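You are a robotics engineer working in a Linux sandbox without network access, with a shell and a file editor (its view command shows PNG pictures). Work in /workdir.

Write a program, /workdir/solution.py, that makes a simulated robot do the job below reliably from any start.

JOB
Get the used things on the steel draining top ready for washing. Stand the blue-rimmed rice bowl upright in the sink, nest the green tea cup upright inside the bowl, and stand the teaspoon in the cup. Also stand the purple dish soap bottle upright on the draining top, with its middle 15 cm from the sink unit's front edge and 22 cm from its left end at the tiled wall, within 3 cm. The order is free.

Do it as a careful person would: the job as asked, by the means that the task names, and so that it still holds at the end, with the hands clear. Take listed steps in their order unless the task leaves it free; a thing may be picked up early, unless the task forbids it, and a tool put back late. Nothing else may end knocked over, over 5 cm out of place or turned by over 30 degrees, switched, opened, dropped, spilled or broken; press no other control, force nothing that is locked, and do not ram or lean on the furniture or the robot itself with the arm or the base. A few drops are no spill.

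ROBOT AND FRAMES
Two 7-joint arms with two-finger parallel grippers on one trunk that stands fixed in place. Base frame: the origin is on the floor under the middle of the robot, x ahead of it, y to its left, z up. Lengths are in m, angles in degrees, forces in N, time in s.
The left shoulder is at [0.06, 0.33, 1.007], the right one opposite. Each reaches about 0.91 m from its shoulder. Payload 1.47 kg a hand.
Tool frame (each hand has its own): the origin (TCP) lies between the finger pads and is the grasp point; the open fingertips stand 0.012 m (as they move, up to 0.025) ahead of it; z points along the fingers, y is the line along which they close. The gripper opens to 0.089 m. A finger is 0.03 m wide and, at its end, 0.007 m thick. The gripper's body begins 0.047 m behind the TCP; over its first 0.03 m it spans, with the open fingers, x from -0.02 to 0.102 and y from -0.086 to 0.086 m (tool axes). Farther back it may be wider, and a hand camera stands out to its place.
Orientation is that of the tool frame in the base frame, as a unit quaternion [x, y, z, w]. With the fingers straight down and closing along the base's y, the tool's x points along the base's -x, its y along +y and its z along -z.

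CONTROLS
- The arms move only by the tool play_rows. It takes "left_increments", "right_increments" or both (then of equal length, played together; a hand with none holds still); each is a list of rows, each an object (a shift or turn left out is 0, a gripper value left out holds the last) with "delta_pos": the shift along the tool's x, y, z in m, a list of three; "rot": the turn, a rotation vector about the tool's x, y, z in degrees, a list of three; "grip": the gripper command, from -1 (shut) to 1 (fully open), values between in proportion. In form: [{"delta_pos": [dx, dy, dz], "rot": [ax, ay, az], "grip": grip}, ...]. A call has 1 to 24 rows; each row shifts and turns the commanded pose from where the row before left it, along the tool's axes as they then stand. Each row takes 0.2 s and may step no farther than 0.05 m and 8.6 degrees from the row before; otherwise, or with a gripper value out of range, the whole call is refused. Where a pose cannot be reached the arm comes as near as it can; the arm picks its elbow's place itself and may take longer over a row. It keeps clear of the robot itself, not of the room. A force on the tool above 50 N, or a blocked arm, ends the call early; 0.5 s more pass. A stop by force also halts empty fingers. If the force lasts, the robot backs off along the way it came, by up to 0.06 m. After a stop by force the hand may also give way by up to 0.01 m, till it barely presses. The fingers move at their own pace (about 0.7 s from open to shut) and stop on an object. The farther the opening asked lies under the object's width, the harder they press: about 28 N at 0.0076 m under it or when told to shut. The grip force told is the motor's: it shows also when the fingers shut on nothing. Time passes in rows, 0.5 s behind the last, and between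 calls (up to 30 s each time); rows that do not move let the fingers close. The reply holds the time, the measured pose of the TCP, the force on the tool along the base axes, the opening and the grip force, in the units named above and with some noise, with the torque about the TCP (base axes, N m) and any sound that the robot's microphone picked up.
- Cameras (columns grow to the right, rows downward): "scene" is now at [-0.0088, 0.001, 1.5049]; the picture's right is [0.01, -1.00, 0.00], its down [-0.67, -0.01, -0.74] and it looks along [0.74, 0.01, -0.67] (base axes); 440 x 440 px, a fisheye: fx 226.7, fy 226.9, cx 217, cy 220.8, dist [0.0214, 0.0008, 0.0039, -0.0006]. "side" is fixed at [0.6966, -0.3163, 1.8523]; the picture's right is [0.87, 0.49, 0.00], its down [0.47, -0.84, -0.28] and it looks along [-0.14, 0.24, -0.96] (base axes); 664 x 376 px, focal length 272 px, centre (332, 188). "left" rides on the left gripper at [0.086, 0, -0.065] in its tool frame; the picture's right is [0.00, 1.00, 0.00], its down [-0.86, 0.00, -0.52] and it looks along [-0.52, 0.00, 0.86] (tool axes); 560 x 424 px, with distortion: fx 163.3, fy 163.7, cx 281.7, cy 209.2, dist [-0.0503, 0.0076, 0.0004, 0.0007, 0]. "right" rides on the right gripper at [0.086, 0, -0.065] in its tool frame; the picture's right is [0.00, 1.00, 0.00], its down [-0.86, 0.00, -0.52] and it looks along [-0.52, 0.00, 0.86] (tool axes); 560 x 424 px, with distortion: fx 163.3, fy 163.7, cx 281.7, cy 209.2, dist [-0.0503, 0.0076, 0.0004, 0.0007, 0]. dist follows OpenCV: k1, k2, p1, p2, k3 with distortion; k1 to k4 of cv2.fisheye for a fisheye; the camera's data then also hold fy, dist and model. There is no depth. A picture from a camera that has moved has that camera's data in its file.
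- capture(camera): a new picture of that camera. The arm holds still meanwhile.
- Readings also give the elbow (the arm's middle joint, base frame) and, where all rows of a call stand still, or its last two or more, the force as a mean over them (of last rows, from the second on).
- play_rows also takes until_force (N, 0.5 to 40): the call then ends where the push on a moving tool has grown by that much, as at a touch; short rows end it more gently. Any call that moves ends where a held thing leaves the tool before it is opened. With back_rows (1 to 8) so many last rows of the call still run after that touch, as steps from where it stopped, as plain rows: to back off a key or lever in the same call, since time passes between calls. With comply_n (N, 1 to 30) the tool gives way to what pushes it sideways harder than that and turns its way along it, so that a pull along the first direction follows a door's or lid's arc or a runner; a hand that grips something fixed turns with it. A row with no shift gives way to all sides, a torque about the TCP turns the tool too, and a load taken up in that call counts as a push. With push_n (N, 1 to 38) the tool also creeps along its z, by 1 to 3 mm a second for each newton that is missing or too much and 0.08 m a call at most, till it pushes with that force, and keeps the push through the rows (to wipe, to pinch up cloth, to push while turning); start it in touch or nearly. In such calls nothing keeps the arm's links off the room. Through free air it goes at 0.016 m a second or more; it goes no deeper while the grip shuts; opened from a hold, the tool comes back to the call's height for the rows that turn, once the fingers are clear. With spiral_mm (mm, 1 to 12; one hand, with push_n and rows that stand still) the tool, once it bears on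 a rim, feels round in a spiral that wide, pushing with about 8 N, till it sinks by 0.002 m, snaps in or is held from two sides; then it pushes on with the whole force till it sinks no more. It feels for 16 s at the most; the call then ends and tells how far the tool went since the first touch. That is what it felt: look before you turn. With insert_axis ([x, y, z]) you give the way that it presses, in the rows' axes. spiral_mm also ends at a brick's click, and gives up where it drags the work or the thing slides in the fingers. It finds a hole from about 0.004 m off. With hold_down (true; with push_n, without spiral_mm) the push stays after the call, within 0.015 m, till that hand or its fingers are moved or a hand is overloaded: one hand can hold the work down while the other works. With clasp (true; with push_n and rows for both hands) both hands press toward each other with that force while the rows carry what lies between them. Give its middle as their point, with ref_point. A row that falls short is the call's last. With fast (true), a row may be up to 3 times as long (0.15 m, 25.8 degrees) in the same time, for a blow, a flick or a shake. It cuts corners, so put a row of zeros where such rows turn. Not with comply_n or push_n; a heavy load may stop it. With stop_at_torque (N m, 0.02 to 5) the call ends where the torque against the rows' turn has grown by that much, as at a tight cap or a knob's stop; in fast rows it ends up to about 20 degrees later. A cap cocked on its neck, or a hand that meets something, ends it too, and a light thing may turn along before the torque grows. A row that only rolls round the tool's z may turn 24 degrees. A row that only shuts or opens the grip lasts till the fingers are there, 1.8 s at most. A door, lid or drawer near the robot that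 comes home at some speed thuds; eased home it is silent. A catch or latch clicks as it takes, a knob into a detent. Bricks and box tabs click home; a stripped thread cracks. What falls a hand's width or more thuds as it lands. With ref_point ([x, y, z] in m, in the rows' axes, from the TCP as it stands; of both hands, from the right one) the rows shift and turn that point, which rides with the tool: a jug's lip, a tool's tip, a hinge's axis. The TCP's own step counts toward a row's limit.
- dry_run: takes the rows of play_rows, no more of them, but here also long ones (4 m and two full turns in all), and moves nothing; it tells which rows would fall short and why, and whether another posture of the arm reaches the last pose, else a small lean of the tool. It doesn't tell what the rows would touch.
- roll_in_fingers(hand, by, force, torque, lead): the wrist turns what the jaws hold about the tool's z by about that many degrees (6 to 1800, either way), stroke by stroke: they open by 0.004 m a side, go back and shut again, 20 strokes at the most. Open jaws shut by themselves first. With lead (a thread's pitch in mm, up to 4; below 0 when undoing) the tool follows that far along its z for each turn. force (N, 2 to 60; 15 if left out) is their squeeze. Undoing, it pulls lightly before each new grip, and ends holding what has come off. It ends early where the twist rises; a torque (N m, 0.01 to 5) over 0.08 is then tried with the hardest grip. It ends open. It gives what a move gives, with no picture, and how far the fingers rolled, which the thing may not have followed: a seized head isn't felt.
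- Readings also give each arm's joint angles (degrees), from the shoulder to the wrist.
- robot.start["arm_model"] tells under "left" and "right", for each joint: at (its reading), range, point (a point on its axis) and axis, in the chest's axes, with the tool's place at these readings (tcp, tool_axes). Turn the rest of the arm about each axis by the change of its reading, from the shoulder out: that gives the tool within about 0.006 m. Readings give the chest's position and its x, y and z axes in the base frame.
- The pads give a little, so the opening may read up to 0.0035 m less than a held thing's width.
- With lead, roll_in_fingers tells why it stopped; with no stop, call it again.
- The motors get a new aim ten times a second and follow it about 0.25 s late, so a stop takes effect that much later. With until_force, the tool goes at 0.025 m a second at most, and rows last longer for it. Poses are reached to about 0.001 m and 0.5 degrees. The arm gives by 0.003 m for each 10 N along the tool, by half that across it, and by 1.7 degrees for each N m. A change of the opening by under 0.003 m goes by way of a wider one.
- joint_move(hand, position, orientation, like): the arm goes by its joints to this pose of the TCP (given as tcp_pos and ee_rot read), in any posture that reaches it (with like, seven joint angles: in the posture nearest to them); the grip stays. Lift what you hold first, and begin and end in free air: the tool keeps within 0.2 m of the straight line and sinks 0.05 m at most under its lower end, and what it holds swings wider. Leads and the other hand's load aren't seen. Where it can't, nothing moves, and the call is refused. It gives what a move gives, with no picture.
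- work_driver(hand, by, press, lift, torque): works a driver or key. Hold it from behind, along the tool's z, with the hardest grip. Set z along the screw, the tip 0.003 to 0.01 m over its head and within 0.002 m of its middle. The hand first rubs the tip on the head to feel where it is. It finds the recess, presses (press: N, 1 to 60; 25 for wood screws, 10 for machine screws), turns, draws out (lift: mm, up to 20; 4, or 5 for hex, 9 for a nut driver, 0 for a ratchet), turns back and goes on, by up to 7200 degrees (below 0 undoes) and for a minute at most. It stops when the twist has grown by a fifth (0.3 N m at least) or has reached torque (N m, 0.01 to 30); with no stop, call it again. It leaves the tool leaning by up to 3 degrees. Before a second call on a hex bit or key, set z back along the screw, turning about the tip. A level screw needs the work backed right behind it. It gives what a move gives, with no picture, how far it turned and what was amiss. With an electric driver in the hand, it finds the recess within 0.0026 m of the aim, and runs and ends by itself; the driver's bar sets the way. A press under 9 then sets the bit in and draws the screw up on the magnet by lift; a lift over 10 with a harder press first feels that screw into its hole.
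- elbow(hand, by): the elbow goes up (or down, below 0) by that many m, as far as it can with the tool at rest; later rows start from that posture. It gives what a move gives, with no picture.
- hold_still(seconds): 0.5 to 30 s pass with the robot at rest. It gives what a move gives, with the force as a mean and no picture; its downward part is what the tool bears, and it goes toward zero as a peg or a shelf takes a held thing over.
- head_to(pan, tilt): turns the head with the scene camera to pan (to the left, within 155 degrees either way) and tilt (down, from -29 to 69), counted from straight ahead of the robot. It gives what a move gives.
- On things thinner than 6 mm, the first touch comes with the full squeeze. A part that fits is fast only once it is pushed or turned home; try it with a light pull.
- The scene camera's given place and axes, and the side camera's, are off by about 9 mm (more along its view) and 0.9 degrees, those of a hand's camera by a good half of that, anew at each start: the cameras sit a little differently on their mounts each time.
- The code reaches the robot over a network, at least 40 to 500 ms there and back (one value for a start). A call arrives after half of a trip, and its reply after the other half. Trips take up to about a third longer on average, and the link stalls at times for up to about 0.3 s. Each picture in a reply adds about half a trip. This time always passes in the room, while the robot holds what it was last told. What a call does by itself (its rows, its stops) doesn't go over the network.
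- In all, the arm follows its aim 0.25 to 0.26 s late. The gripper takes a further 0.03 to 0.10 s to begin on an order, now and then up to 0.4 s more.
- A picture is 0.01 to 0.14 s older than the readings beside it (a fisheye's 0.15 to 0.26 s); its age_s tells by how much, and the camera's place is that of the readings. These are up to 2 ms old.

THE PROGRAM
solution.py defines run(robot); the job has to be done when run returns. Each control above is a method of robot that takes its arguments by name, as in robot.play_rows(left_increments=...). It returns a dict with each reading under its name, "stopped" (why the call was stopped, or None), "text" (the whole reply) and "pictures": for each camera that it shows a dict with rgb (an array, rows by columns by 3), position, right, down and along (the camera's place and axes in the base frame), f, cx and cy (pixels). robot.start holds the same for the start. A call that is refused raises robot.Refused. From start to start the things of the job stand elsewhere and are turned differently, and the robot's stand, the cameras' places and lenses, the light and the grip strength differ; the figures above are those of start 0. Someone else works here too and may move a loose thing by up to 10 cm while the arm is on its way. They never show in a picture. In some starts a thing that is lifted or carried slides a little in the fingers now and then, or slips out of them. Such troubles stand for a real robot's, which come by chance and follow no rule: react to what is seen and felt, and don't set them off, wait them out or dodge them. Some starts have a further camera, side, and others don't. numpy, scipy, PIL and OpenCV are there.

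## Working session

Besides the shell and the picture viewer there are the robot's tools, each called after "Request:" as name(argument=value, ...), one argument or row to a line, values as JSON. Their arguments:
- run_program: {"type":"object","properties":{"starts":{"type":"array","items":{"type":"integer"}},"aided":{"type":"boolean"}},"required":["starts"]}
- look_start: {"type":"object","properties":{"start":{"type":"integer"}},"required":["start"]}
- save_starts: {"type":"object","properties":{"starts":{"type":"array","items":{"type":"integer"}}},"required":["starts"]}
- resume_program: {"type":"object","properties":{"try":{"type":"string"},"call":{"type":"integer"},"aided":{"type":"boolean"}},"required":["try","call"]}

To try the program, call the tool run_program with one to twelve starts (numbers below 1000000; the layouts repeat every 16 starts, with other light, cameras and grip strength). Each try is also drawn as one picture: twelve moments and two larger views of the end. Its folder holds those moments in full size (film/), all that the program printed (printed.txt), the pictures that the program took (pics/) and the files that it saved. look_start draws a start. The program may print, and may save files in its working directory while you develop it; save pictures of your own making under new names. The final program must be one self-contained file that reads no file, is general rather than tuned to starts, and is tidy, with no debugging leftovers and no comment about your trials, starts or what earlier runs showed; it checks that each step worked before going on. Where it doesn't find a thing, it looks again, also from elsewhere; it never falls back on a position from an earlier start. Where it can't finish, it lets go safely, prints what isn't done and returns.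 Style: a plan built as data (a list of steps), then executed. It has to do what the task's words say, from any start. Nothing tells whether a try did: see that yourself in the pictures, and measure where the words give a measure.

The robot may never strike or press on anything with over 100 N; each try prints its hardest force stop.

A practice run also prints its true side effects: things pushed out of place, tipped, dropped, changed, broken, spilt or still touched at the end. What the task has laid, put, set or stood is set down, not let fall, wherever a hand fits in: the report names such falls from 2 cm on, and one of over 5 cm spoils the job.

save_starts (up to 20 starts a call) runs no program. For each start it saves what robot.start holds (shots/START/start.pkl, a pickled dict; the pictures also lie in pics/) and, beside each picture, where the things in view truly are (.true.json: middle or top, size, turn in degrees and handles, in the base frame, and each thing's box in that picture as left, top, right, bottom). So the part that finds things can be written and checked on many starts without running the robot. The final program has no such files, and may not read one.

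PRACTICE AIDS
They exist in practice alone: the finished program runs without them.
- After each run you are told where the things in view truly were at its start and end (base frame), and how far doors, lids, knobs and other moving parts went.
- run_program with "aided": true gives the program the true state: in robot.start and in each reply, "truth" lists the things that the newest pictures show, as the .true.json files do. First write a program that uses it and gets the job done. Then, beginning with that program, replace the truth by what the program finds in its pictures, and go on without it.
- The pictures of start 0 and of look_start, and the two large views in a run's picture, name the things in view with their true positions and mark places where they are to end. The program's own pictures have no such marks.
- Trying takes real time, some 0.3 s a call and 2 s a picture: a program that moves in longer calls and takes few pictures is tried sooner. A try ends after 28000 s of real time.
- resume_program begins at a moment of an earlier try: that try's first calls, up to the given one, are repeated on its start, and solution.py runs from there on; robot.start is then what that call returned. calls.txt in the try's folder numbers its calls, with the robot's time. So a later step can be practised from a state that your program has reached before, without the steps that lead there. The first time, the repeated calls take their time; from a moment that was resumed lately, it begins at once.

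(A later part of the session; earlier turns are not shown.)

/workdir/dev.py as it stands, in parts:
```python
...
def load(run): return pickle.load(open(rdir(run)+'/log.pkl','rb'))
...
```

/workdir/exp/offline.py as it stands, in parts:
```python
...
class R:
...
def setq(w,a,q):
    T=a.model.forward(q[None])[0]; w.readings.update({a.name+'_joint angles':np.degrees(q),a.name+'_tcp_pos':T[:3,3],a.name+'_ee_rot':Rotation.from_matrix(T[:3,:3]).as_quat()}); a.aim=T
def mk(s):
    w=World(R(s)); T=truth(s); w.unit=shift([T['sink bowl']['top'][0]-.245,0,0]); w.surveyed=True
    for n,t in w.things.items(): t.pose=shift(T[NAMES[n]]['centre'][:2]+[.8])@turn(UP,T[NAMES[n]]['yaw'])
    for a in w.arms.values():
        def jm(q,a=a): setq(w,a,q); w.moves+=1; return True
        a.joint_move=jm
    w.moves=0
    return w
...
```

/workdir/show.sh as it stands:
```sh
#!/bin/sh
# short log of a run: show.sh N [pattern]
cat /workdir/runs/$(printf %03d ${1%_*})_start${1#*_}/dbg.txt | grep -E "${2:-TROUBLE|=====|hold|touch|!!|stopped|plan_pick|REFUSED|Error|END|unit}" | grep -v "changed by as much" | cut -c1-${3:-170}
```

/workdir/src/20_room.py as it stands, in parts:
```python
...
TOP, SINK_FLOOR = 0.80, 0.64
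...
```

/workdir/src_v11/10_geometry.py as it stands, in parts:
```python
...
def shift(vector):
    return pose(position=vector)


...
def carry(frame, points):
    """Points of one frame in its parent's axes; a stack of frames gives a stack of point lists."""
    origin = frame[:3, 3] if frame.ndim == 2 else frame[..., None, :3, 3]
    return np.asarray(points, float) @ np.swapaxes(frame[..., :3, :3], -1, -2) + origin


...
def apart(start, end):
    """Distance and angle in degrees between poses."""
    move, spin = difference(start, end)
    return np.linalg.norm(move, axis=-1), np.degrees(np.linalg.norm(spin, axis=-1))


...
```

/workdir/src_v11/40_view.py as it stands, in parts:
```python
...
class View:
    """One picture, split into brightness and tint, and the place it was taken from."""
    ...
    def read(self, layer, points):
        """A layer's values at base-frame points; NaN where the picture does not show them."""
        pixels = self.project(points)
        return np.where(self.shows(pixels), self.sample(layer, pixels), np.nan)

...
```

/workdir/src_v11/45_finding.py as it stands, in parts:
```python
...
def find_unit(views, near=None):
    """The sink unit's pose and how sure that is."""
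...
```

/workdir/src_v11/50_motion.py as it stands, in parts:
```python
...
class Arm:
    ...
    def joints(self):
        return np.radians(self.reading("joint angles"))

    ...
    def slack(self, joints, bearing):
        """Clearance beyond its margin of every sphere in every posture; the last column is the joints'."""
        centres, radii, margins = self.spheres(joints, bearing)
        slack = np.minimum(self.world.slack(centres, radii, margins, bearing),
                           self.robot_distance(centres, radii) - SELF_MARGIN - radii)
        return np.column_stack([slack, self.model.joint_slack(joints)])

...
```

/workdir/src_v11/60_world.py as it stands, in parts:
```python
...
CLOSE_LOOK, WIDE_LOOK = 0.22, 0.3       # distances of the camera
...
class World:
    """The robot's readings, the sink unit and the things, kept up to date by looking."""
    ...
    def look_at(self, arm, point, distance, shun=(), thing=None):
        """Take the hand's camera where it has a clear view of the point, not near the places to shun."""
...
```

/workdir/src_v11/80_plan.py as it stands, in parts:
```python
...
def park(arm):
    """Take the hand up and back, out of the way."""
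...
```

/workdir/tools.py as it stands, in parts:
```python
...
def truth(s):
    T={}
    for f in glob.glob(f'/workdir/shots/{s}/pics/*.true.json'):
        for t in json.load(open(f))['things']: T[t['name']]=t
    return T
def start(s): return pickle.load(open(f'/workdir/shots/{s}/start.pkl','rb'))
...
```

Request:
save_starts(
  starts=[120,121,122,123,124,125,126,127,128,129,130,131,132,133,134,135,136,137,138,139],
)

```text
shots/120: start.pkl, pics/000_scene.true.json, pics/000_right.true.json, pics/000_left.true.json, pics/000_side.true.json
shots/121: start.pkl, pics/000_scene.true.json, pics/000_right.true.json, pics/000_left.true.json, pics/000_side.true.json
shots/122: start.pkl, pics/000_scene.true.json, pics/000_right.true.json, pics/000_left.true.json, pics/000_side.true.json
shots/123: start.pkl, pics/000_scene.true.json, pics/000_right.true.json, pics/000_left.true.json, pics/000_side.true.json
shots/124: start.pkl, pics/000_scene.true.json, pics/000_right.true.json, pics/000_left.true.json, pics/000_side.true.json
shots/125: start.pkl, pics/000_scene.true.json, pics/000_right.true.json, pics/000_left.true.json, pics/000_side.true.json
shots/126: start.pkl, pics/000_scene.true.json, pics/000_right.true.json, pics/000_left.true.json, pics/000_side.true.json
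shots/127: start.pkl, pics/000_scene.true.json, pics/000_right.true.json, pics/000_left.true.json, pics/000_side.true.json
shots/128: start.pkl, pics/000_scene.true.json, pics/000_right.true.json, pics/000_left.true.json, pics/000_side.true.json
shots/129: start.pkl, pics/000_scene.true.json, pics/000_right.true.json, pics/000_left.true.json, pics/000_side.true.json
shots/130: start.pkl, pics/000_scene.true.json, pics/000_right.true.json, pics/000_left.true.json, pics/000_side.true.json
shots/131: start.pkl, pics/000_scene.true.json, pics/000_right.true.json, pics/000_left.true.json, pics/000_side.true.json
shots/132: start.pkl, pics/000_scene.true.json, pics/000_right.true.json, pics/000_left.true.json, pics/000_side.true.json
shots/133: start.pkl, pics/000_scene.true.json, pics/000_right.true.json, pics/000_left.true.json, pics/000_side.true.json
shots/134: start.pkl, pics/000_scene.true.json, pics/000_right.true.json, pics/000_left.true.json, pics/000_side.true.json
shots/135: start.pkl, pics/000_scene.true.json, pics/000_right.true.json, pics/000_left.true.json, pics/000_side.true.json
shots/136: start.pkl, pics/000_scene.true.json, pics/000_right.true.json, pics/000_left.true.json, pics/000_side.true.json
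shots/137: start.pkl, pics/000_scene.true.json, pics/000_right.true.json, pics/000_left.true.json, pics/000_side.true.json
shots/138: start.pkl, pics/000_scene.true.json, pics/000_right.true.json, pics/000_left.true.json, pics/000_side.true.json
shots/139: start.pkl, pics/000_scene.true.json, pics/000_right.true.json, pics/000_left.true.json, pics/000_side.true.json
```

Request:
save_starts(
  starts=[140,141,142,143,144,145,146,147,148,149,150,151,152,153,154,155,156,157,51,46],
)

```text
shots/140: start.pkl, pics/000_scene.true.json, pics/000_right.true.json, pics/000_left.true.json, pics/000_side.true.json
shots/141: start.pkl, pics/000_scene.true.json, pics/000_right.true.json, pics/000_left.true.json, pics/000_side.true.json
shots/142: start.pkl, pics/000_scene.true.json, pics/000_right.true.json, pics/000_left.true.json, pics/000_side.true.json
shots/143: start.pkl, pics/000_scene.true.json, pics/000_right.true.json, pics/000_left.true.json, pics/000_side.true.json
shots/144: start.pkl, pics/000_scene.true.json, pics/000_right.true.json, pics/000_left.true.json, pics/000_side.true.json
shots/145: start.pkl, pics/000_scene.true.json, pics/000_right.true.json, pics/000_left.true.json, pics/000_side.true.json
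shots/146: start.pkl, pics/000_scene.true.json, pics/000_right.true.json, pics/000_left.true.json, pics/000_side.true.json
shots/147: start.pkl, pics/000_scene.true.json, pics/000_right.true.json, pics/000_left.true.json, pics/000_side.true.json
shots/148: start.pkl, pics/000_scene.true.json, pics/000_right.true.json, pics/000_left.true.json, pics/000_side.true.json
shots/149: start.pkl, pics/000_scene.true.json, pics/000_right.true.json, pics/000_left.true.json, pics/000_side.true.json
shots/150: start.pkl, pics/000_scene.true.json, pics/000_right.true.json, pics/000_left.true.json, pics/000_side.true.json
shots/151: start.pkl, pics/000_scene.true.json, pics/000_right.true.json, pics/000_left.true.json, pics/000_side.true.json
shots/152: start.pkl, pics/000_scene.true.json, pics/000_right.true.json, pics/000_left.true.json, pics/000_side.true.json
shots/153: start.pkl, pics/000_scene.true.json, pics/000_right.true.json, pics/000_left.true.json, pics/000_side.true.json
shots/154: start.pkl, pics/000_scene.true.json, pics/000_right.true.json, pics/000_left.true.json, pics/000_side.true.json
shots/155: start.pkl, pics/000_scene.true.json, pics/000_right.true.json, pics/000_left.true.json, pics/000_side.true.json
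shots/156: start.pkl, pics/000_scene.true.json, pics/000_right.true.json, pics/000_left.true.json, pics/000_side.true.json
shots/157: start.pkl, pics/000_scene.true.json, pics/000_right.true.json, pics/000_left.true.json, pics/000_side.true.json
shots/51: start.pkl, pics/000_scene.true.json, pics/000_right.true.json, pics/000_left.true.json, pics/000_side.true.json
shots/46: start.pkl, pics/000_scene.true.json, pics/000_right.true.json, pics/000_left.true.json, pics/000_side.true.json
```

```bash
cd /workdir && cat > exp/survey_test.py <<'E'
exec(open('/workdir/exp/offline.py').read().split("if __name__")[0])
for s in map(int,sys.argv[1:]):
    bad=[]; t=time.time()
    for seed in range(2):
        try: w=mk(s)
        except KeyError:
            w=World(R(s)); w.unit=shift([truth(s)['sink bowl']['top'][0]-.245,0,0])
            for a in w.arms.values():
                def jm(q,a=a,w=w): setq(w,a,q); return True
                a.joint_move=jm
        U=w.unit; w.surveyed=False; w.random=np.random.default_rng(seed); w.picture=lambda a: None
        for th in w.things.values(): th.pose=None
        l,r=w.arms.values()
        if seed==0:
            p=w.robot.start['pictures']; F,sc=find_unit([View(p[a.name],a) for a in w.arms.values()]+[View(p['scene'])])
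        w.unit=F
        e=[a.slack(a.joints[None],a.bearing)[0] for a in (l,r)]
        try:
            w.look_at(r,carry(w.unit,(0.22,-0.25,0.78)),WIDE_LOOK); park(r)
            for spot in ((0.22,-0.03,0.78),(0.18,0.3,TOP)): w.look_at(l,carry(w.unit,spot),WIDE_LOOK)
        except Trouble as x: bad.append(str(x))
    print(s,'unit %.3f err %.3f %.1f sc %.2f'%(U[0,3],*apart(U,F),sc),'slack',[(float(round(x.min(),3)),int(x.argmin())) for x in e],bad,'%.0fs'%(time.time()-t),flush=True)
E
A=$(ls shots | sort -n | awk 'NR%2==0'); B=$(ls shots | sort -n | awk 'NR%2==1')
export OMP_NUM_THREADS=1 OPENBLAS_NUM_THREADS=1
timeout 560 python exp/survey_test.py $A > /tmp/sA.txt 2>&1 & timeout 560 python exp/survey_test.py $B > /tmp/sB.txt 2>&1; wait; cat /tmp/sA.txt /tmp/sB.txt | wc -l; cat /tmp/sA.txt /tmp/sB.txt | sort -n | grep -E "\(-0.0[1-9]|no |Error|err 0.0[1-9]|sc 0.[0-3]"
```

```text
96
0 unit 0.345 err 0.014 0.2 sc 0.39 slack [(-0.033, 5), (0.01, 5)] [] 3s
1 unit 0.345 err 0.006 0.0 sc 0.48 slack [(-0.04, 5), (0.022, 5)] [] 4s
2 unit 0.395 err 0.009 0.4 sc 0.39 slack [(-0.03, 5), (0.002, 5)] [] 4s
5 unit 0.295 err 0.001 0.2 sc 0.47 slack [(-0.025, 5), (-0.01, 5)] [] 4s
6 unit 0.345 err 0.014 0.2 sc 0.38 slack [(-0.04, 5), (0.039, 5)] [] 3s
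7 unit 0.345 err 0.010 0.0 sc 0.41 slack [(-0.019, 24), (0.049, 5)] [] 3s
8 unit 0.345 err 0.003 0.4 sc 0.54 slack [(-0.016, 5), (-0.001, 5)] [] 3s
9 unit 0.345 err 0.005 0.8 sc 0.49 slack [(-0.033, 5), (0.014, 5)] [] 4s
12 unit 0.295 err 0.013 1.0 sc 0.43 slack [(0.016, 3), (0.075, 5)] [] 3s
14 unit 0.345 err 0.013 0.2 sc 0.39 slack [(-0.007, 3), (0.008, 5)] [] 3s
16 unit 0.345 err 0.003 0.2 sc 0.41 slack [(-0.024, 5), (-0.014, 5)] [] 4s
17 unit 0.345 err 0.009 1.8 sc 0.29 slack [(0.01, 14), (0.034, 5)] [] 4s
18 unit 0.395 err 0.006 0.0 sc 0.59 slack [(-0.041, 5), (0.017, 5)] [] 4s
20 unit 0.295 err 0.006 0.2 sc 0.49 slack [(-0.02, 3), (0.072, 5)] [] 3s
21 unit 0.295 err 0.005 0.2 sc 0.50 slack [(-0.029, 5), (0.014, 5)] [] 4s
22 unit 0.345 err 0.006 0.2 sc 0.50 slack [(-0.038, 5), (-0.026, 5)] [] 4s
24 unit 0.345 err 0.006 0.0 sc 0.44 slack [(-0.011, 3), (0.026, 5)] [] 3s
25 unit 0.345 err 0.004 0.8 sc 0.39 slack [(0.024, 48), (0.025, 5)] [] 3s
26 unit 0.345 err 0.007 0.0 sc 0.40 slack [(-0.015, 3), (0.069, 5)] [] 3s
28 unit 0.295 err 0.009 0.4 sc 0.54 slack [(-0.02, 14), (0.024, 5)] [] 3s
29 unit 0.295 err 0.006 0.4 sc 0.55 slack [(-0.035, 5), (0.021, 5)] [] 3s
30 unit 0.345 err 0.002 0.4 sc 0.49 slack [(-0.028, 5), (0.002, 5)] [] 4s
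101 unit 0.295 err 0.004 0.0 sc 0.65 slack [(-0.034, 5), (-0.003, 5)] [] 3s
102 unit 0.345 err 0.006 0.4 sc 0.52 slack [(-0.04, 5), (-0.005, 5)] [] 4s
103 unit 0.345 err 0.003 0.2 sc 0.37 slack [(-0.025, 24), (0.013, 5)] [] 3s
105 unit 0.345 err 0.004 0.2 sc 0.35 slack [(-0.039, 5), (0.005, 5)] [] 4s
106 unit 0.345 err 0.005 0.4 sc 0.43 slack [(-0.033, 3), (0.055, 5)] [] 3s
107 unit 0.345 err 0.005 0.0 sc 0.37 slack [(-0.012, 24), (0.053, 5)] [] 3s
108 unit 0.295 err 0.004 0.2 sc 0.44 slack [(-0.038, 5), (0.033, 5)] [] 4s
109 unit 0.295 err 0.001 0.6 sc 0.58 slack [(-0.027, 14), (0.018, 5)] [] 4s
112 unit 0.345 err 0.002 0.2 sc 0.38 slack [(-0.031, 5), (0.026, 5)] [] 3s
114 unit 0.395 err 0.004 0.2 sc 0.34 slack [(0.021, 48), (0.047, 5)] [] 5s
116 unit 0.295 err 0.002 0.0 sc 0.55 slack [(-0.032, 3), (0.052, 5)] [] 3s
117 unit 0.295 err 0.003 0.4 sc 0.61 slack [(-0.038, 5), (0.019, 5)] [] 4s
118 unit 0.345 err 0.003 0.2 sc 0.35 slack [(-0.038, 3), (0.014, 5)] [] 4s
120 unit 0.345 err 0.010 2.2 sc 0.38 slack [(-0.026, 3), (0.067, 48)] [] 4s
121 unit 0.345 err 0.003 0.4 sc 0.34 slack [(0.013, 3), (0.006, 5)] [] 4s
122 unit 0.345 err 0.012 0.0 sc 0.40 slack [(0.002, 24), (0.021, 5)] [] 4s
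123 unit 0.345 err 0.002 0.6 sc 0.40 slack [(-0.024, 3), (0.034, 5)] [] 3s
125 unit 0.295 err 0.004 0.2 sc 0.38 slack [(0.006, 3), (0.049, 5)] [] 3s
126 unit 0.345 err 0.000 0.2 sc 0.58 slack [(-0.041, 3), (-0.002, 5)] [] 4s
129 unit 0.345 err 0.003 0.2 sc 0.47 slack [(-0.039, 5), (-0.015, 5)] [] 4s
133 unit 0.295 err 0.002 0.0 sc 0.49 slack [(-0.028, 5), (0.052, 5)] [] 3s
134 unit 0.345 err 0.005 0.4 sc 0.44 slack [(-0.043, 5), (-0.015, 5)] [] 4s
135 unit 0.345 err 0.008 0.0 sc 0.54 slack [(-0.021, 24), (0.077, 48)] [] 3s
138 unit 0.345 err 0.006 0.4 sc 0.37 slack [(0.002, 24), (0.061, 5)] [] 3s
139 unit 0.345 err 0.004 0.0 sc 0.46 slack [(-0.02, 5), (0.054, 5)] [] 4s
142 unit 0.345 err 0.005 0.0 sc 0.43 slack [(-0.04, 5), (0.061, 5)] [] 3s
143 unit 0.295 err 0.002 0.0 sc 0.54 slack [(-0.02, 5), (0.056, 5)] [] 3s
145 unit 0.345 err 0.002 0.2 sc 0.39 slack [(-0.017, 18), (0.024, 5)] [] 3s
146 unit 0.395 err 0.002 0.0 sc 0.51 slack [(-0.022, 5), (0.045, 5)] [] 4s
147 unit 0.245 err 0.004 0.2 sc 0.37 slack [(-0.015, 14), (0.066, 5)] [] 3s
148 unit 0.295 err 0.004 0.0 sc 0.53 slack [(-0.013, 18), (0.034, 5)] [] 3s
149 unit 0.295 err 0.010 0.2 sc 0.59 slack [(-0.044, 5), (0.025, 5)] [] 3s
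150 unit 0.345 err 0.014 0.8 sc 0.37 slack [(-0.026, 5), (-0.01, 5)] [] 3s
153 unit 0.345 err 0.001 0.2 sc 0.45 slack [(-0.036, 5), (0.019, 5)] [] 3s
154 unit 0.345 err 0.006 0.4 sc 0.32 slack [(-0.025, 24), (0.076, 5)] [] 3s
155 unit 0.345 err 0.007 1.4 sc 0.36 slack [(0.005, 3), (0.061, 5)] [] 4s
1000 unit 0.345 err 0.003 0.2 sc 0.37 slack [(-0.035, 5), (0.005, 5)] [] 4s
1001 unit 0.345 err 0.017 0.2 sc 0.36 slack [(-0.023, 14), (0.044, 5)] [] 3s
5002 unit 0.345 err 0.002 0.2 sc 0.44 slack [(-0.022, 24), (0.051, 5)] [] 3s
```

```bash
cd /workdir && ./show.sh 14_37 "." 190 | sed -n 1,140p | grep -v "unit\|width" | head -120; cat runs/014_start37/printed.txt | sort | uniq -c
```

```text
[ 15   25.2] study None False 5.0s
[ 15   25.2]       bowl [0.4141, 0.2111, 0.8] h0 t0 d6.8 err [1.1, -1.9, -0.5] true yaw 153.0 tilt 0
[ 15   25.2]       cup [0.5569, 0.1802, 0.8] h1 t0 d7.4 err [-0.1, -0.8, 0.0] true yaw -175.0 tilt 0
[ 15   25.2]       spoon [0.5764, 0.2796, 0.8] h-2 t0 d8.2 err [-1.6, -1.4, 1.0] true yaw -3.0 tilt 3
[ 15   25.2] study None False 0.5s
[ 15   25.2] study None False 0.6s
[ 15   25.2]       bottle [0.6856, -0.4507, 0.8] h75 t0 d8.5 err [-5.4, 8.3, 0.5] true yaw 0.0 tilt 0
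[ 15   25.2] study None False 0.5s
[ 15   25.2] study None False 0.3s
[ 18   36.3] study bowl True 0.1s
[ 18   36.3]       bowl [0.4139, 0.2119, 0.8] h0 t0 d4.5 err [0.9, -1.1, -0.5] true yaw 153.0 tilt 0
[ 18   36.3]       cup [0.5564, 0.1809, 0.8] h0 t0 d5.8 err [-0.6, -0.1, 0.0] true yaw -175.0 tilt 0
[ 18   36.3]       spoon [0.5769, 0.2801, 0.8] h-2 t0 d6.8 err [-1.1, -0.9, 1.0] true yaw -3.0 tilt 3
[ 18   36.3] plan_pick left bowl 7.9s ('grip 0.00 all 0.87 w 0.005', '[0.4146, 0.1573, 0.8573] h0 t156', [22.0, 3.0, 18.0, 121.0, -20.0, 73.0, 49.0])
[ 22   49.6] study bowl True 0.2s
[ 22   49.6]       bowl [0.4736, 0.2876, 0.8] h-3 t0 d6.0 err [-2.4, -2.4, -0.5] true yaw 153.0 tilt 0
[ 22   49.6]       cup [0.5553, 0.1813, 0.8] h0 t0 d3.8 err [-1.7, 0.3, 0.0] true yaw -175.0 tilt 0
[ 22   49.6] pick_up TROUBLE Moved the bowl is not where it was
[ 22   49.6] plan_pick left bowl 5.3s ('grip 0.00 all 1.30 w 0.005', '[0.4352, 0.2488, 0.8573] h-44 t156', [-4.0, -25.0, 29.0, 151.0, -16.0, 44.0, -9.0])
[ 26   59.6] study bowl True 0.1s
[ 26   59.6]       bowl [0.4744, 0.2898, 0.8] h-1 t0 d4.9 err [-1.6, -0.2, -0.5] true yaw 153.0 tilt 0
[ 26   59.6]       cup [0.5558, 0.1826, 0.8] h0 t0 d4.0 err [-1.2, 1.6, 0.0] true yaw -175.0 tilt 0
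[ 26   59.6]       spoon [0.574, 0.2822, 0.8] h-2 t0 d6.0 err [-4.0, 1.2, 1.0] true yaw -3.0 tilt 3
[ 28   65.1] feel False left [-0.4, 0.8, -0.7] [0.2, -0.3, -0.3]
[ 31   68.1] pick_up ok None
[ 34   70.3] study None False 0.1s
[ 34   70.3]       bowl [0.4752, 0.2918, 0.8151] h0 t5 dinf err [-1.4, 1.0, 0.5] true yaw 153.0 tilt 5
[ 34   70.3]       cup [0.5564, 0.1825, 0.8] h-3 t0 d2.8 err [-0.6, 1.5, 0.0] true yaw -175.0 tilt 0
[ 34   70.3]       spoon [0.5745, 0.2822, 0.8] h-2 t0 d4.8 err [-3.5, 1.2, 1.0] true yaw -3.0 tilt 3
[ 34   70.3] hold bowl 0.92 open 0.0083 in grip [1.8, 0.3, 1.5] [-3.8, 3.0, -0.2]
[ 41   87.6] study None False 0.3s
[ 41   87.6]       bowl [0.4663, -0.0953, 0.7314] h20 t0 dinf err [-1.8, 0.7, 0.9] true yaw 172.0 tilt 1
[ 41   87.6] hold bowl 1.00 open 0.0083 in grip [1.9, 0.2, 1.6] [-3.8, 3.1, -0.3]
[ 43   93.6] feel False left [-0.2, 0.5, 0.4] [0.7, 0.1, -1.2]
[ 45   94.8] study None False 0.2s
[ 45   94.8]       bowl [0.4654, -0.0966, 0.654] h19 t0 dinf err [-1.6, 0.4, 0.5] true yaw 172.0 tilt 1
[ 45   94.8] hold bowl 1.00 open 0.0083 in grip [1.9, 0.2, 1.6] [-3.9, 3.0, -0.3]
[ 47   98.8] feel True left [-0.6, -0.5, -25.6] [-0.7, 0.2, -1.3]
[ 47   98.8]    touch True 0.0006
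[ 49  101.8] set_down ok None
[ 52  105.0] study bowl True 0.3s
[ 52  105.0]       bowl [0.4678, -0.0952, 0.64] h17 t0 d4.6 err [-0.2, 1.8, -0.5] true yaw 172.0 tilt 0
[ 52  105.0] ===== stand the bowl in the sink True
[ 56  110.9] study cup True 0.1s
[ 56  110.9]       spoon [0.5754, 0.2796, 0.8] h-2 t0 d5.7 err [-2.6, -1.4, 1.0] true yaw -3.0 tilt 3
[ 56  110.9] plan_pick left cup 10.4s ('grip 0.00 all 0.98 w 0.064', '[0.5564, 0.1825, 0.87] h26 t180', [11.0, 11.0, 6.0, 109.0, -1.0, 61.0, 44.0])
[ 60  126.2] study cup True 0.1s
[ 60  126.2]       spoon [0.5759, 0.2796, 0.8] h-3 t0 d4.6 err [-2.1, -1.4, 1.0] true yaw -3.0 tilt 3
[ 61  131.0] feel False left [-0.2, -0.3, 0.6] [0.4, 0.2, 0.4]
[ 64  134.4] pick_up ok None
[ 67  136.6] study None False 0.1s
[ 67  136.6]       cup [0.5541, 0.1821, 0.8116] h-3 t0 dinf err [-1.8, -0.7, -0.4] true yaw -175.0 tilt 0
[ 67  136.6]       spoon [0.5759, 0.2796, 0.8] h-3 t0 d3.5 err [-2.1, -1.4, 1.0] true yaw -3.0 tilt 3
[ 67  136.6] hold cup 0.82 open 0.0652 in grip [1.2, 0.9, -0.6] [0.3, -0.1, -0.3]
[ 69  143.0]   stopped: stopped in row 4 (left hand): the held thing left the tool; the commanded pose is now the measured one
[ 69  143.0]   !! stopped in row 4 (left hand): the held thing left the tool; the commanded pose is now the measured one
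[ 69  143.0] set_down TROUBLE Trouble the left arm did not arrive: stopped in row 4 (left hand): the held thing left the tool; the commanded pose is now the measured one
[ 75  152.2] study cup False 0.8s
[ 75  152.2]       cup [0.5393, 0.1372, 0.64] h-3 t0 dinf err [69.3, 64.2, 9.0] true yaw -89.0 tilt 88
[ 78  155.9] study cup True 1.1s
[ 78  155.9]       bowl [0.4705, -0.0944, 0.64] h19 t0 d3.4 err [2.5, 2.6, -0.5] true yaw 172.0 tilt 0
[ 78  155.9]       cup [0.4613, 0.0388, 0.64] h0 t0 d4.2 err [-8.7, -34.2, 9.0] true yaw -89.0 tilt 88
[ 78  155.9] plan_pick left cup 7.2s ('grip 0.00 all 1.32 w 0.064', '[0.4613, 0.0388, 0.71] h-45 t180', [10.0, 24.0, 26.0, 122.0, -17.0, 37.0, 3.0])
[ 82  168.3] study cup False 0.9s
[ 82  168.3]       bowl [0.4683, -0.0949, 0.64] h19 t0 d4.3 err [0.3, 2.1, -0.5] true yaw 172.0 tilt 0
[ 82  168.3] pick_up TROUBLE Moved the cup is not to be seen where it was
[ 85  172.2] study cup False 0.9s
[ 85  172.2]       bowl [0.468, -0.0953, 0.64] h20 t0 d5.4 err [0.0, 1.7, -0.5] true yaw 172.0 tilt 0
[ 88  177.6] study cup False 0.7s
[ 88  177.6]       bowl [0.4701, -0.094, 0.64] h21 t0 d6.2 err [2.1, 3.0, -0.5] true yaw 172.0 tilt 0
[ 92  184.8] study cup False 1.0s
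[ 95  188.9] study cup False 0.8s
[ 99  196.1] study cup False 0.9s
[ 99  196.1]       bowl [0.4673, -0.0954, 0.64] h25 t0 d7.9 err [-0.7, 1.6, -0.5] true yaw 172.0 tilt 0
[103  202.0] study cup False 0.4s
[103  202.0]       bottle [0.688, -0.454, 0.8] h1 t0 d8.1 err [-3.0, 5.0, 0.5] true yaw 0.0 tilt 0
[107  209.3] study cup True 0.8s
[107  209.3]       cup [0.5121, 0.0769, 0.667] h-89 t86 d10.0 err [3.3, 3.7, 0.1] true yaw -89.0 tilt 88
[110  213.9] study cup True 0.2s
[110  213.9]       bowl [0.4713, -0.0936, 0.64] h22 t0 d7.1 err [3.3, 3.4, -0.5] true yaw 172.0 tilt 0
[110  213.9]       cup [0.5104, 0.0757, 0.667] h-87 t86 d5.7 err [1.5, 0.9, 0.1] true yaw -89.0 tilt 88
[110  213.9] plan_pick left cup 0.0s None
[110  213.9] plan_pick left cup 0.0s None
[114  220.2] study cup True 0.9s
[114  220.2]       bowl [0.4698, -0.0939, 0.64] h21 t0 d4.4 err [1.8, 3.1, -0.5] true yaw 172.0 tilt 0
[114  220.2]       cup [0.5074, 0.0772, 0.667] h-80 t86 d4.4 err [-0.9, -2.2, 0.1] true yaw -89.0 tilt 88
[116  226.8] feel False left [-0.2, 0.0, 0.6] [-0.4, -0.2, 0.4]
[117  228.8] feel True left [-0.4, -0.1, -5.8] [-0.1, 0.2, 0.6]
[120  236.1] draw_out ok True
[123  238.7] study cup False 0.7s
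[123  238.7]       bowl [0.4694, -0.0944, 0.64] h18 t0 d4.6 err [1.4, 2.6, -0.5] true yaw 172.0 tilt 0
[123  238.7]       cup [0.5271, 0.04, 0.667] h-80 t86 dinf err [6.8, -26.4, 0.1] true yaw -93.0 tilt 88
[127  245.2] study cup True 0.8s
[127  245.2]       cup [0.5233, 0.0567, 0.667] h-93 t86 d5.9 err [2.5, -0.7, 0.1] true yaw -93.0 tilt 88
[127  245.2] plan_pick left cup 0.0s None
[127  245.2] plan_pick left cup 0.0s None
[131  251.1] study cup True 0.7s
[131  251.1]       bowl [0.4686, -0.0951, 0.64] h18 t0 d5.2 err [0.6, 1.9, -0.5] true yaw 172.0 tilt 0
[131  251.1]       cup [0.5223, 0.0603, 0.667] h-91 t86 d4.5 err [1.4, 1.5, 0.1] true yaw -93.0 tilt 88
[133  257.0] feel False left [-0.1, 0.2, 1.6] [-0.2, 0.1, -0.8]
[134  259.1] feel True left [0.0, 0.6, -6.0] [0.3, 0.2, 1.1]
[137  266.4] draw_out ok True
[140  268.7] study cup False 0.7s
[140  268.7]       bowl [0.4686, -0.0955, 0.64] h17 t0 d5.8 err [0.6, 1.5, -0.5] true yaw 172.0 tilt 0
[140  268.7]       cup [0.5566, 0.04, 0.667] h-91 t86 dinf err [9.7, -3.8, 0.1] true yaw -95.0 tilt 88
[143  273.6] study cup True 0.2s
[143  273.6]       bowl [0.4709, -0.0946, 0.64] h19 t0 d4.3 err [2.9, 2.4, -0.5] true yaw 172.0 tilt 0
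[143  273.6]       cup [0.547, 0.0422, 0.667] h-93 t86 d4.9 err [0.2, -0.2, 0.1] true yaw -95.0 tilt 88
[143  273.6] plan_pick left cup 0.0s None
[143  273.6] plan_pick left cup 0.0s None
[143  273.6] draw_out ok False
[146  280.4] plan_pick right cup 0.0s None
[146  280.4] plan_pick right cup 0.0s None
[146  280.4] draw_out ok False
[151  288.3] study cup False 0.6s
[151  288.3]       bowl [0.4688, -0.0947, 0.64] h18 t0 d5.1 err [0.8, 2.3, -0.5] true yaw 172.0 tilt 0
[154  293.2] study cup False 1.1s
[158  301.0] study cup True 0.9s
[158  301.0]       bowl [0.4707, -0.0943, 0.64] h15 t0 d5.4 err [2.7, 2.7, -0.5] true yaw 172.0 tilt 0
[158  301.0]       cup [0.5472, 0.0434, 0.667] h-93 t86 d6.3 err [0.4, 0.7, 0.1] true yaw -95.0 tilt 88
      1 Done: stand the bowl in the sink
      1 Done: stand the soap on the draining top
      1 Not done: nest the cup in the bowl
      1 Not done: stand the spoon in the cup
     16 nest the cup in the bowl: no clear way to take the cup
      1 nest the cup in the bowl: the cup is not to be seen where it was
      1 nest the cup in the bowl: the left arm did not arrive: stopped in row 4 (left hand): the held thing left the tool; the commanded pose is now the measured one
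      1 stand the bowl in the sink: the bowl is not where it was
```

View /workdir/runs/014_start37/film.png

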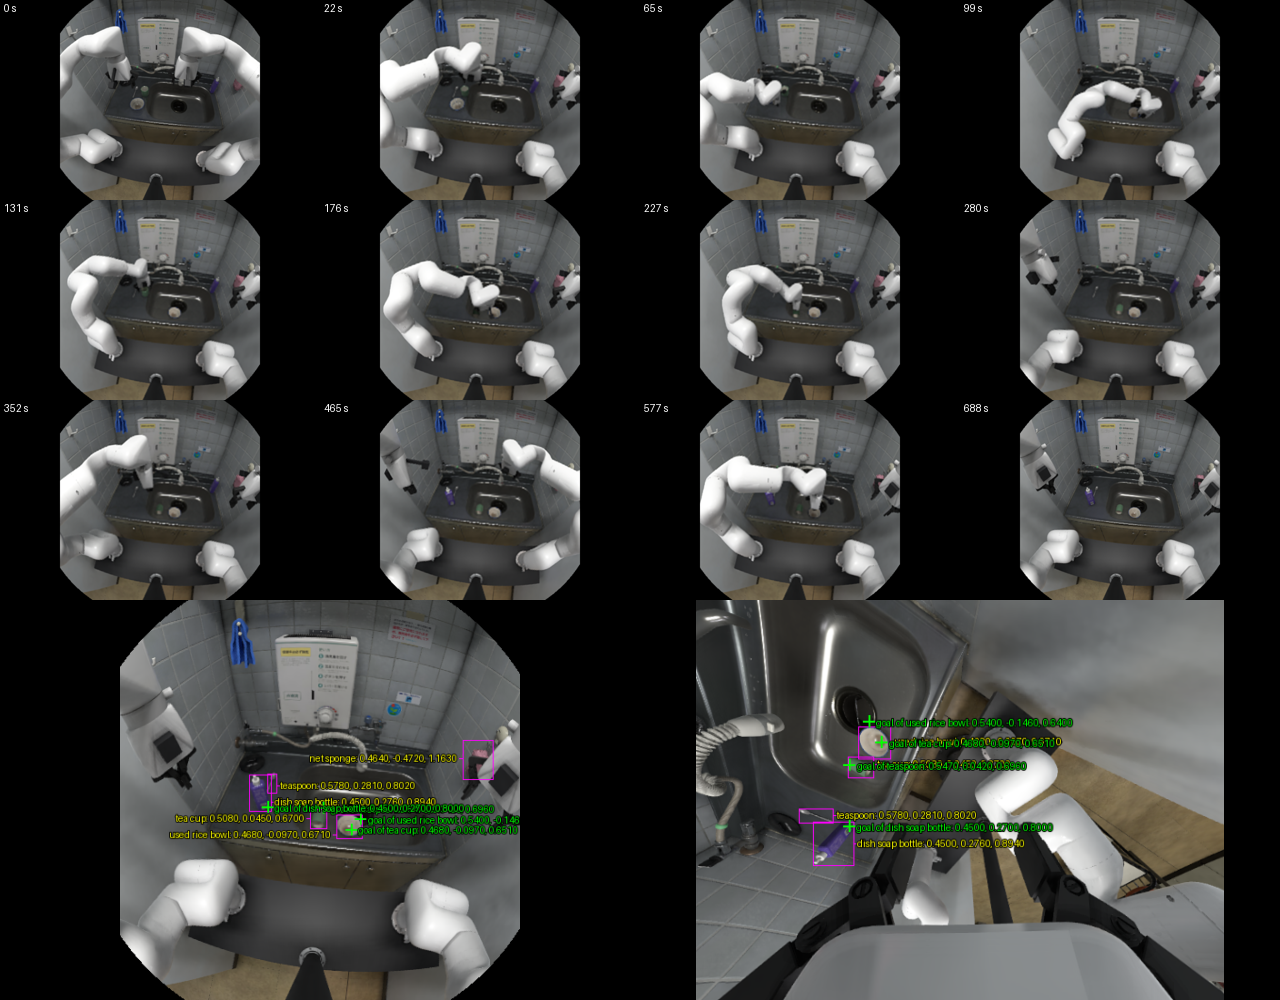

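```bash
cd /workdir && ls runs | wc -l; for d in runs/*; do if [ -f $d/dbg.txt ] && grep -q "left the tool\|slipped\|has slid" $d/dbg.txt; then echo "== $d"; grep -E "stopped:.*left the tool|TROUBLE.*(slipped|has slid)" -B3 $d/dbg.txt | grep -E "hold |left the tool|slipped|has slid" | cut -c1-130 | head -8; fi; done
```

```text
38
== runs/008_start3
[259  552.3] hold bottle 0.56 open 0.0278 in grip [-1.5, -1.3, -1.7] [0.3, 1.5, 2.4]
[261  555.9]   stopped: stopped in row 2 (right hand): the held thing left the tool; the commanded pose is now the measured one
== runs/009_start15
[144  351.5]   stopped: stopped in row 2 (left hand): the held thing left the tool; the commanded pose is now the measured one
== runs/009_start3
[167  330.1] hold bottle 0.68 open 0.0277 in grip [4.0, -0.6, 8.7] [-1.8, -0.1, 1.8]
[174  345.3] check_hold TROUBLE Trouble the bottle has slipped out of the fingers
[174  345.3] set_down TROUBLE Trouble the bottle has slipped out of the fingers
== runs/009_start6
[144  326.2] hold bottle 0.71 open 0.0276 in grip [1.7, 2.0, 7.7] [-2.9, -0.6, 1.6]
[149  343.0]   stopped: stopped in row 14 (right hand): the held thing left the tool; the commanded pose is now the measured one
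[185  419.4] hold bottle 0.93 open 0.0579 in grip [0.1, -1.7, 2.9] [-0.4, 0.1, -1.3]
[186  423.7]   stopped: stopped in row 2 (left hand): the held thing left the tool; the commanded pose is now the measured one
== runs/009_start9
[ 93  193.0]   stopped: stopped in row 2 (left hand): the held thing left the tool; the commanded pose is now the measured one
[130  265.0] hold spoon 0.84 open 0.0085 in grip [-1.8, -1.1, -0.5] [0.6, 0.5, -0.3]
[136  283.1]   stopped: stopped in row 5 (left hand): the held thing left the tool; the commanded pose is now the measured one
== runs/014_start37
[ 67  136.6] hold cup 0.82 open 0.0652 in grip [1.2, 0.9, -0.6] [0.3, -0.1, -0.3]
[ 69  143.0]   stopped: stopped in row 4 (left hand): the held thing left the tool; the commanded pose is now the measured one
```

```bash
cd /workdir && ./show.sh 14_48 "TROUBLE|plan_pick|feel|width|=====" | head -24; for r in 58 63 57 61 44 38 46; do echo "== $r"; ./show.sh 14_$r "TROUBLE|END" 120; done
```

```text
[ 17   39.5] plan_pick left bowl 8.1s ('grip 0.00 all 1.10 w 0.005', '[0.4584, 0.1735, 0.8573] h-42 t156', [12.0, -9.0, 23.0, 137.0, -26.0, 51.0, 9.0])
[ 18   49.3] width [0.04] -> 0.0397 0.1 [0.6, 1.2, 0.1]
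[ 23   58.9] feel False left [0.3, -1.0, 1.1] [0.3, 0.5, 0.7]
[ 26   61.4] width [0.04, 0.04] -> 0.0397 0.1 [-0.2, -0.2, 0.1]
[ 27   62.9] pick_up TROUBLE Trouble the fingers did not get hold of the bowl
[ 30   65.9] plan_pick left bowl 7.7s ('grip 0.00 all 1.20 w 0.005', '[0.4817, 0.2489, 0.8573] h-42 t156', [-7.0, -14.0, 30.0, 142.0, -23.0, 44.0, -4.0])
[ 31   75.1] width [0.04] -> 0.0397 0.1 [-0.1, -0.6, 0.6]
[ 36   83.7] feel False left [1.1, -0.4, -0.3] [-0.3, 1.0, -1.0]
[ 39   91.7] width [0.009, 0.0] -> 0.0084 11.4 [-0.1, 0.7, -0.3]
[ 50  112.3] feel False left [0.2, 0.3, -0.3] [0.5, -0.1, -1.2]
[ 53  116.9] feel True left [0.5, 0.8, -24.0] [0.5, 0.5, -0.6]
[ 54  118.3] width [0.0164, 0.04] -> 0.0405 0.1 [0.3, -1.1, 0.4]
[ 58  123.6] ===== stand the bowl in the sink True
[ 62  129.3] plan_pick left cup 9.2s ('grip 0.00 all 1.14 w 0.064', '[0.6253, 0.2206, 0.87] h65 t180', [11.0, 22.0, -0.0, 93.0, 0.0, 65.0, 76.0])
[ 63  141.0] width [0.089] -> 0.0888 0.0 [-0.3, 0.9, 0.2]
[ 68  149.4] feel False left [0.1, 0.2, 0.7] [-0.4, 1.3, -0.3]
[ 71  152.9] width [0.068, 0.0] -> 0.0654 27.4 [1.4, -0.8, 1.3]
[ 82  173.3] feel False left [-1.0, 0.4, 0.9] [0.2, 0.0, -1.0]
[ 86  178.4] feel True left [-0.5, 0.2, -9.6] [-0.1, -0.5, -0.3]
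[ 87  179.9] width [0.0734, 0.089] -> 0.0888 0.0 [-0.8, 0.6, -1.0]
[ 91  184.4] ===== nest the cup in the bowl True
[ 94  188.4] plan_pick left spoon 0.2s None
[ 94  188.4] plan_pick left spoon 3.1s ('grip 1.20 all 6.67 w 0.008', '[0.4186, 0.4374, 0.8282] h38 t135', [-55.0, -35.0, 75.0, 158.0, 146.0, -10.0, -85.0])
[ 95  199.7] width [0.0] -> 0.0001 22.9 [0.7, -0.6, -0.5]
== 58
[193  436.2] END
== 63
[165  328.6] END
== 57
[190  380.1] END
== 61
[168  403.4] END
== 44
[168  312.6] END
== 38
[ 90  187.3] set_down TROUBLE NoRoute no clear way to carry the spoon
[194  375.2] END
== 46
[200  383.4] END
```

```bash
cd /workdir && for r in 008_start3 009_start15 009_start3 009_start6 009_start9; do echo "== $r"; grep -E "stopped:.*left the tool|check_hold TROUBLE|pick_up ok|=====" -n runs/$r/dbg.txt | cut -c1-110; done; python - <<'E'
exec(open('/workdir/dev.py').read())
for run,calls in (('8_3',[261]),('9_15',[144]),('9_3',[173]),('9_6',[149,186]),('9_9',[93,136]),('14_37',[69])):
    L=load(run)
    for c in calls:
        o=L[c][2]; k=[k for k in L[c][1] if 'increments' in k]; a=k[0].split('_')[0] if k else 'right'
        print(run,c,a,o.get(a+'_tcp_pos'),len(L[c][1].get(a+'_increments',[])))
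        n=0
        for i in range(c,len(L)):
            if L[i][0]=='capture' and L[i][2].get('truth'):
                tr=L[i][2]['truth']; tr=tr['things'] if isinstance(tr,dict) else tr
                print('    ',i,[(t['name'][-6:],t['centre'],t['tilt']) for t in tr if t['name'] in('tea cup','teaspoon','dish soap bottle','used rice bowl')]); n+=1
                if n==1: break
E
```

```text
== 008_start3
30:[ 25   49.7] pick_up ok
48:[ 45   83.6] ===== stand the bowl in the sink True
59:[ 58  111.8] pick_up ok
79:[ 78  141.6] ===== nest the cup in the bowl True
136:[211  465.4] ===== stand the spoon in the cup True
168:[256  550.1] pick_up ok
172:[261  555.9]   stopped: stopped in row 2 (right hand): the held thing left the tool; the commanded pose is
197:[288  599.3] ===== stand the soap on the draining top False
== 009_start15
25:[ 25   61.6] pick_up ok
43:[ 46  102.9] ===== stand the bowl in the sink True
52:[ 58  133.6] pick_up ok
72:[ 78  168.2] ===== nest the cup in the bowl True
130:[144  351.5]   stopped: stopped in row 2 (left hand): the held thing left the tool; the commanded pose is 
153:[174  431.4] ===== stand the spoon in the cup False
162:[190  474.3] pick_up ok
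180:[214  520.0] ===== stand the soap on the draining top True
183:[217  525.6] ===== stand the bowl in the sink True
184:[217  525.6] ===== nest the cup in the bowl True
235:[280  699.2] ===== stand the spoon in the cup False
238:[284  710.6] ===== stand the soap on the draining top True
== 009_start3
24:[ 26   58.7] pick_up ok
42:[ 46   91.8] ===== stand the bowl in the sink True
61:[ 72  143.8] pick_up ok
82:[ 92  176.5] ===== nest the cup in the bowl True
93:[105  211.1] pick_up ok
117:[134  271.9] ===== stand the spoon in the cup True
133:[164  328.0] pick_up ok
137:[174  345.3] check_hold TROUBLE Trouble the bottle has slipped out of the fingers
142:[182  358.6] ===== stand the soap on the draining top True
146:[185  363.6] ===== stand the bowl in the sink True
147:[185  363.6] ===== nest the cup in the bowl True
152:[188  366.5] ===== stand the spoon in the cup True
155:[191  370.7] ===== stand the soap on the draining top True
== 009_start6
26:[ 25   65.3] pick_up ok
45:[ 45  102.4] ===== stand the bowl in the sink True
56:[ 58  135.9] pick_up ok
77:[ 78  172.0] ===== nest the cup in the bowl True
88:[ 90  200.1] pick_up ok
112:[115  264.1] ===== stand the spoon in the cup True
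124:[141  323.4] pick_up ok
128:[149  343.0]   stopped: stopped in row 14 (right hand): the held thing left the tool; the commanded pose i
151:[179  412.4] pick_up ok
159:[186  423.7]   stopped: stopped in row 2 (left hand): the held thing left the tool; the commanded pose is 
172:[200  452.8] pick_up ok
200:[235  528.8] pick_up ok
218:[255  565.5] ===== stand the soap on the draining top True
220:[259  574.0] ===== stand the bowl in the sink True
221:[259  574.0] ===== nest the cup in the bowl True
225:[265  587.8] ===== stand the spoon in the cup True
228:[268  592.7] ===== stand the soap on the draining top True
== 009_start9
24:[ 27   61.9] pick_up ok
42:[ 47   96.9] ===== stand the bowl in the sink True
51:[ 60  129.2] pick_up ok
71:[ 80  162.7] ===== nest the cup in the bowl True
81:[ 93  193.0]   stopped: stopped in row 2 (left hand): the held thing left the tool; the commanded pose is n
114:[127  262.3] pick_up ok
118:[136  283.1]   stopped: stopped in row 5 (left hand): the held thing left the tool; the commanded pose is 
131:[151  319.2] ===== stand the spoon in the cup True
140:[166  353.5] pick_up ok
158:[190  399.1] ===== stand the soap on the draining top True
160:[193  404.5] ===== stand the bowl in the sink True
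161:[193  404.5] ===== nest the cup in the bowl True
168:[203  430.8] ===== stand the spoon in the cup True
171:[207  437.1] ===== stand the soap on the draining top True
8_3 261 right [0.524, -0.4312, 1.0086] 13
     267 [('e bowl', [0.414, -0.102, 0.671], 0), ('ea cup', [0.414, -0.101, 0.687], 0), ('aspoon', [0.425, 0.457, 0.802], 3), ('bottle', [0.577, -0.26, 0.66], 90)]
9_15 144 left [0.566, 0.4371, 0.8297] 2
     149 [('e bowl', [0.464, -0.101, 0.671], 0), ('ea cup', [0.464, -0.103, 0.687], 0), ('aspoon', [0.548, 0.466, 0.802], 3), ('bottle', [0.649, -0.463, 0.894], 0)]
9_3 173 right [0.3844, 0.2696, 1.0106] 0
     174 [('e bowl', [0.413, -0.101, 0.671], 0), ('ea cup', [0.415, -0.102, 0.687], 0), ('aspoon', [0.405, -0.122, 0.712], 65), ('bottle', [0.399, 0.272, 0.896], 4)]
9_6 149 right [0.4748, 0.2667, 1.006] 14
     157 [('e bowl', [0.513, -0.105, 0.671], 0), ('ea cup', [0.512, -0.105, 0.687], 0), ('aspoon', [0.51, -0.125, 0.71], 62), ('bottle', [0.432, 0.327, 0.82], 90)]
9_6 186 left [0.4403, 0.3726, 0.8732] 2
     191 [('e bowl', [0.513, -0.105, 0.671], 0), ('ea cup', [0.512, -0.105, 0.687], 0), ('aspoon', [0.51, -0.125, 0.71], 62), ('bottle', [0.419, 0.402, 0.82], 90)]
9_9 93 left [0.4333, 0.3973, 0.8288] 2
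     98 [('e bowl', [0.516, -0.102, 0.671], 0), ('ea cup', [0.517, -0.101, 0.687], 0), ('aspoon', [0.469, 0.404, 0.802], 3), ('bottle', [0.805, -0.443, 0.894], 0)]
9_9 136 left [0.5195, -0.1018, 0.8443] 5
     142 [('e bowl', [0.516, -0.102, 0.671], 0), ('ea cup', [0.516, -0.101, 0.687], 0), ('aspoon', [0.501, -0.089, 0.716], 113), ('bottle', [0.805, -0.443, 0.894], 0)]
14_37 69 left [0.5406, 0.1383, 0.9039] 5
     75 [('e bowl', [0.468, -0.097, 0.671], 0), ('ea cup', [0.47, 0.073, 0.67], 88), ('aspoon', [0.578, 0.281, 0.802], 3), ('bottle', [0.691, -0.459, 0.894], 0)]
```

```bash
cd /workdir && cp solution.py /tmp/sol_dev.py && printf 'def run(robot):\n    robot.hold_still(seconds=0.5)\n' > solution.py && sed -n 150,175p runs/009_start9/calls.txt | cut -c1-120; grep -n "left the tool" runs/009_start9/calls.txt | cut -c1-150
```

```text
150 319.2 s hold_still
151 319.5 s capture
152 323.5 s joint_move
153 325.6 s joint_move
154 328.8 s joint_move
155 331.9 s joint_move
156 333.2 s hold_still
157 333.5 s capture
158 339.8 s play_rows
159 341.6 s joint_move
160 342.9 s hold_still
161 343.2 s capture
162 345.7 s play_rows
163 350.1 s play_rows
164 351.4 s hold_still
165 351.7 s capture
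166 353.5 s play_rows
167 354.7 s play_rows
168 356.0 s hold_still
169 356.3 s capture
170 358.7 s play_rows
171 359.9 s play_rows
172 364.5 s play_rows
173 368.1 s play_rows
174 371.7 s play_rows
175 372.9 s hold_still
```

Request:
resume_program(
  try="009_start9",
  call=151,
)

```text
start 9: the program ran to its end; ended at 321 s after 1 calls; force stops 1, the hardest at 50 N; side effects: none; picture: runs/018_start9/film.png
truly, at the start (base frame, m): used rice bowl middle [0.42, 0.248, 0.831], turned 170.0 degrees; sink bowl top [0.59, -0.146, 0.64], turned -90.0 degrees; tea cup middle [0.581, 0.191, 0.839], turned 12.0 degrees; teaspoon middle [0.464, 0.391, 0.802], turned -17.0 degrees; dish soap bottle middle [0.805, -0.443, 0.894], turned 67.0 degrees; draining top top [0.55, 0.32, 0.8], turned -90.0 degrees; heater outlet lever middle [0.652, -0.124, 0.94], turned to 0.0 degrees (shut 0.0, open 70.0); heater outlet hose middle [0.711, -0.021, 0.988], turned to 0.0 degrees (shut 0.0, open 40.0); heater ignition button middle [0.738, 0.05, 1.093], slid to -0.0 (shut 0.0, open 0.005); heater temperature dial middle [0.753, 0.05, 1.093], turned to 100.0 degrees (shut 0.0, open 200.0); net sponge middle [0.515, -0.472, 1.163], turned -85.0 degrees; heater capacity slider middle [0.782, 0.083, 1.018], slid to 0.032 (shut 0.0, open 0.032)
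truly, at the end (base frame, m): used rice bowl middle [0.516, -0.102, 0.671], turned 165.0 degrees; sink bowl top [0.59, -0.146, 0.64], turned -90.0 degrees; tea cup middle [0.516, -0.101, 0.687], turned 5.0 degrees; teaspoon middle [0.501, -0.089, 0.716], turned -40.0 degrees; dish soap bottle middle [0.805, -0.443, 0.894], turned 67.0 degrees; draining top top [0.55, 0.32, 0.8], turned -90.0 degrees; heater outlet lever middle [0.652, -0.124, 0.94], turned to 0.0 degrees (shut 0.0, open 70.0); drain basket middle [0.638, -0.148, 0.588], turned -70.0 degrees; heater outlet hose middle [0.711, -0.021, 0.988], turned to 0.0 degrees (shut 0.0, open 40.0); cold tap spout middle [0.771, -0.234, 0.922], turned to 0.0 degrees (shut 0.0, open 100.0); net sponge middle [0.515, -0.472, 1.163], turned -85.0 degrees; heater ignition button middle [0.738, 0.05, 1.093], slid to -0.0 (shut 0.0, open 0.005); cold tap handle middle [0.845, -0.185, 1.042], turned to 0.0 degrees (shut 0.0, open 150.0); heater water valve middle [0.845, -0.131, 1.049], turned to 180.0 degrees (shut 0.0, open 180.0); heater temperature dial middle [0.753, 0.05, 1.093], turned to 100.0 degrees (shut 0.0, open 200.0)
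truly, parts that move: heater outlet lever turns from 0 (shut) to 70 (open) degrees: 0 at the start, 0 to 0 on the way, 0 at the end; heater outlet hose turns from 0 (shut) to 40 (open) degrees: 0 at the start, 0 to 0 on the way, 0 at the end; heater ignition button slides from 0 (shut) to 5 (open) mm: -0 at the start, -0 to -0 on the way, -0 at the end; heater temperature dial turns from 0 (shut) to 200 (open) degrees: 100 at the start, 100 to 100 on the way, 100 at the end; heater capacity slider slides from 0 (shut) to 32 (open) mm: 32 at the start, 32 to 32 on the way, 32 at the end; cold tap spout turns from 0 (shut) to 100 (open) degrees: 0 at the start, 0 to 0 on the way, 0 at the end; cold tap handle turns from 0 (shut) to 150 (open) degrees: 0 at the start, 0 to 0 on the way, 0 at the end; heater water valve turns from 0 (shut) to 180 (open) degrees: 180 at the start, 180 to 180 on the way, 180 at the end
```

```bash
cd /workdir && tail -2 runs/009_start3/calls.txt
```

```text
193 375.6 s joint_move
194 377.2 s joint_move
```

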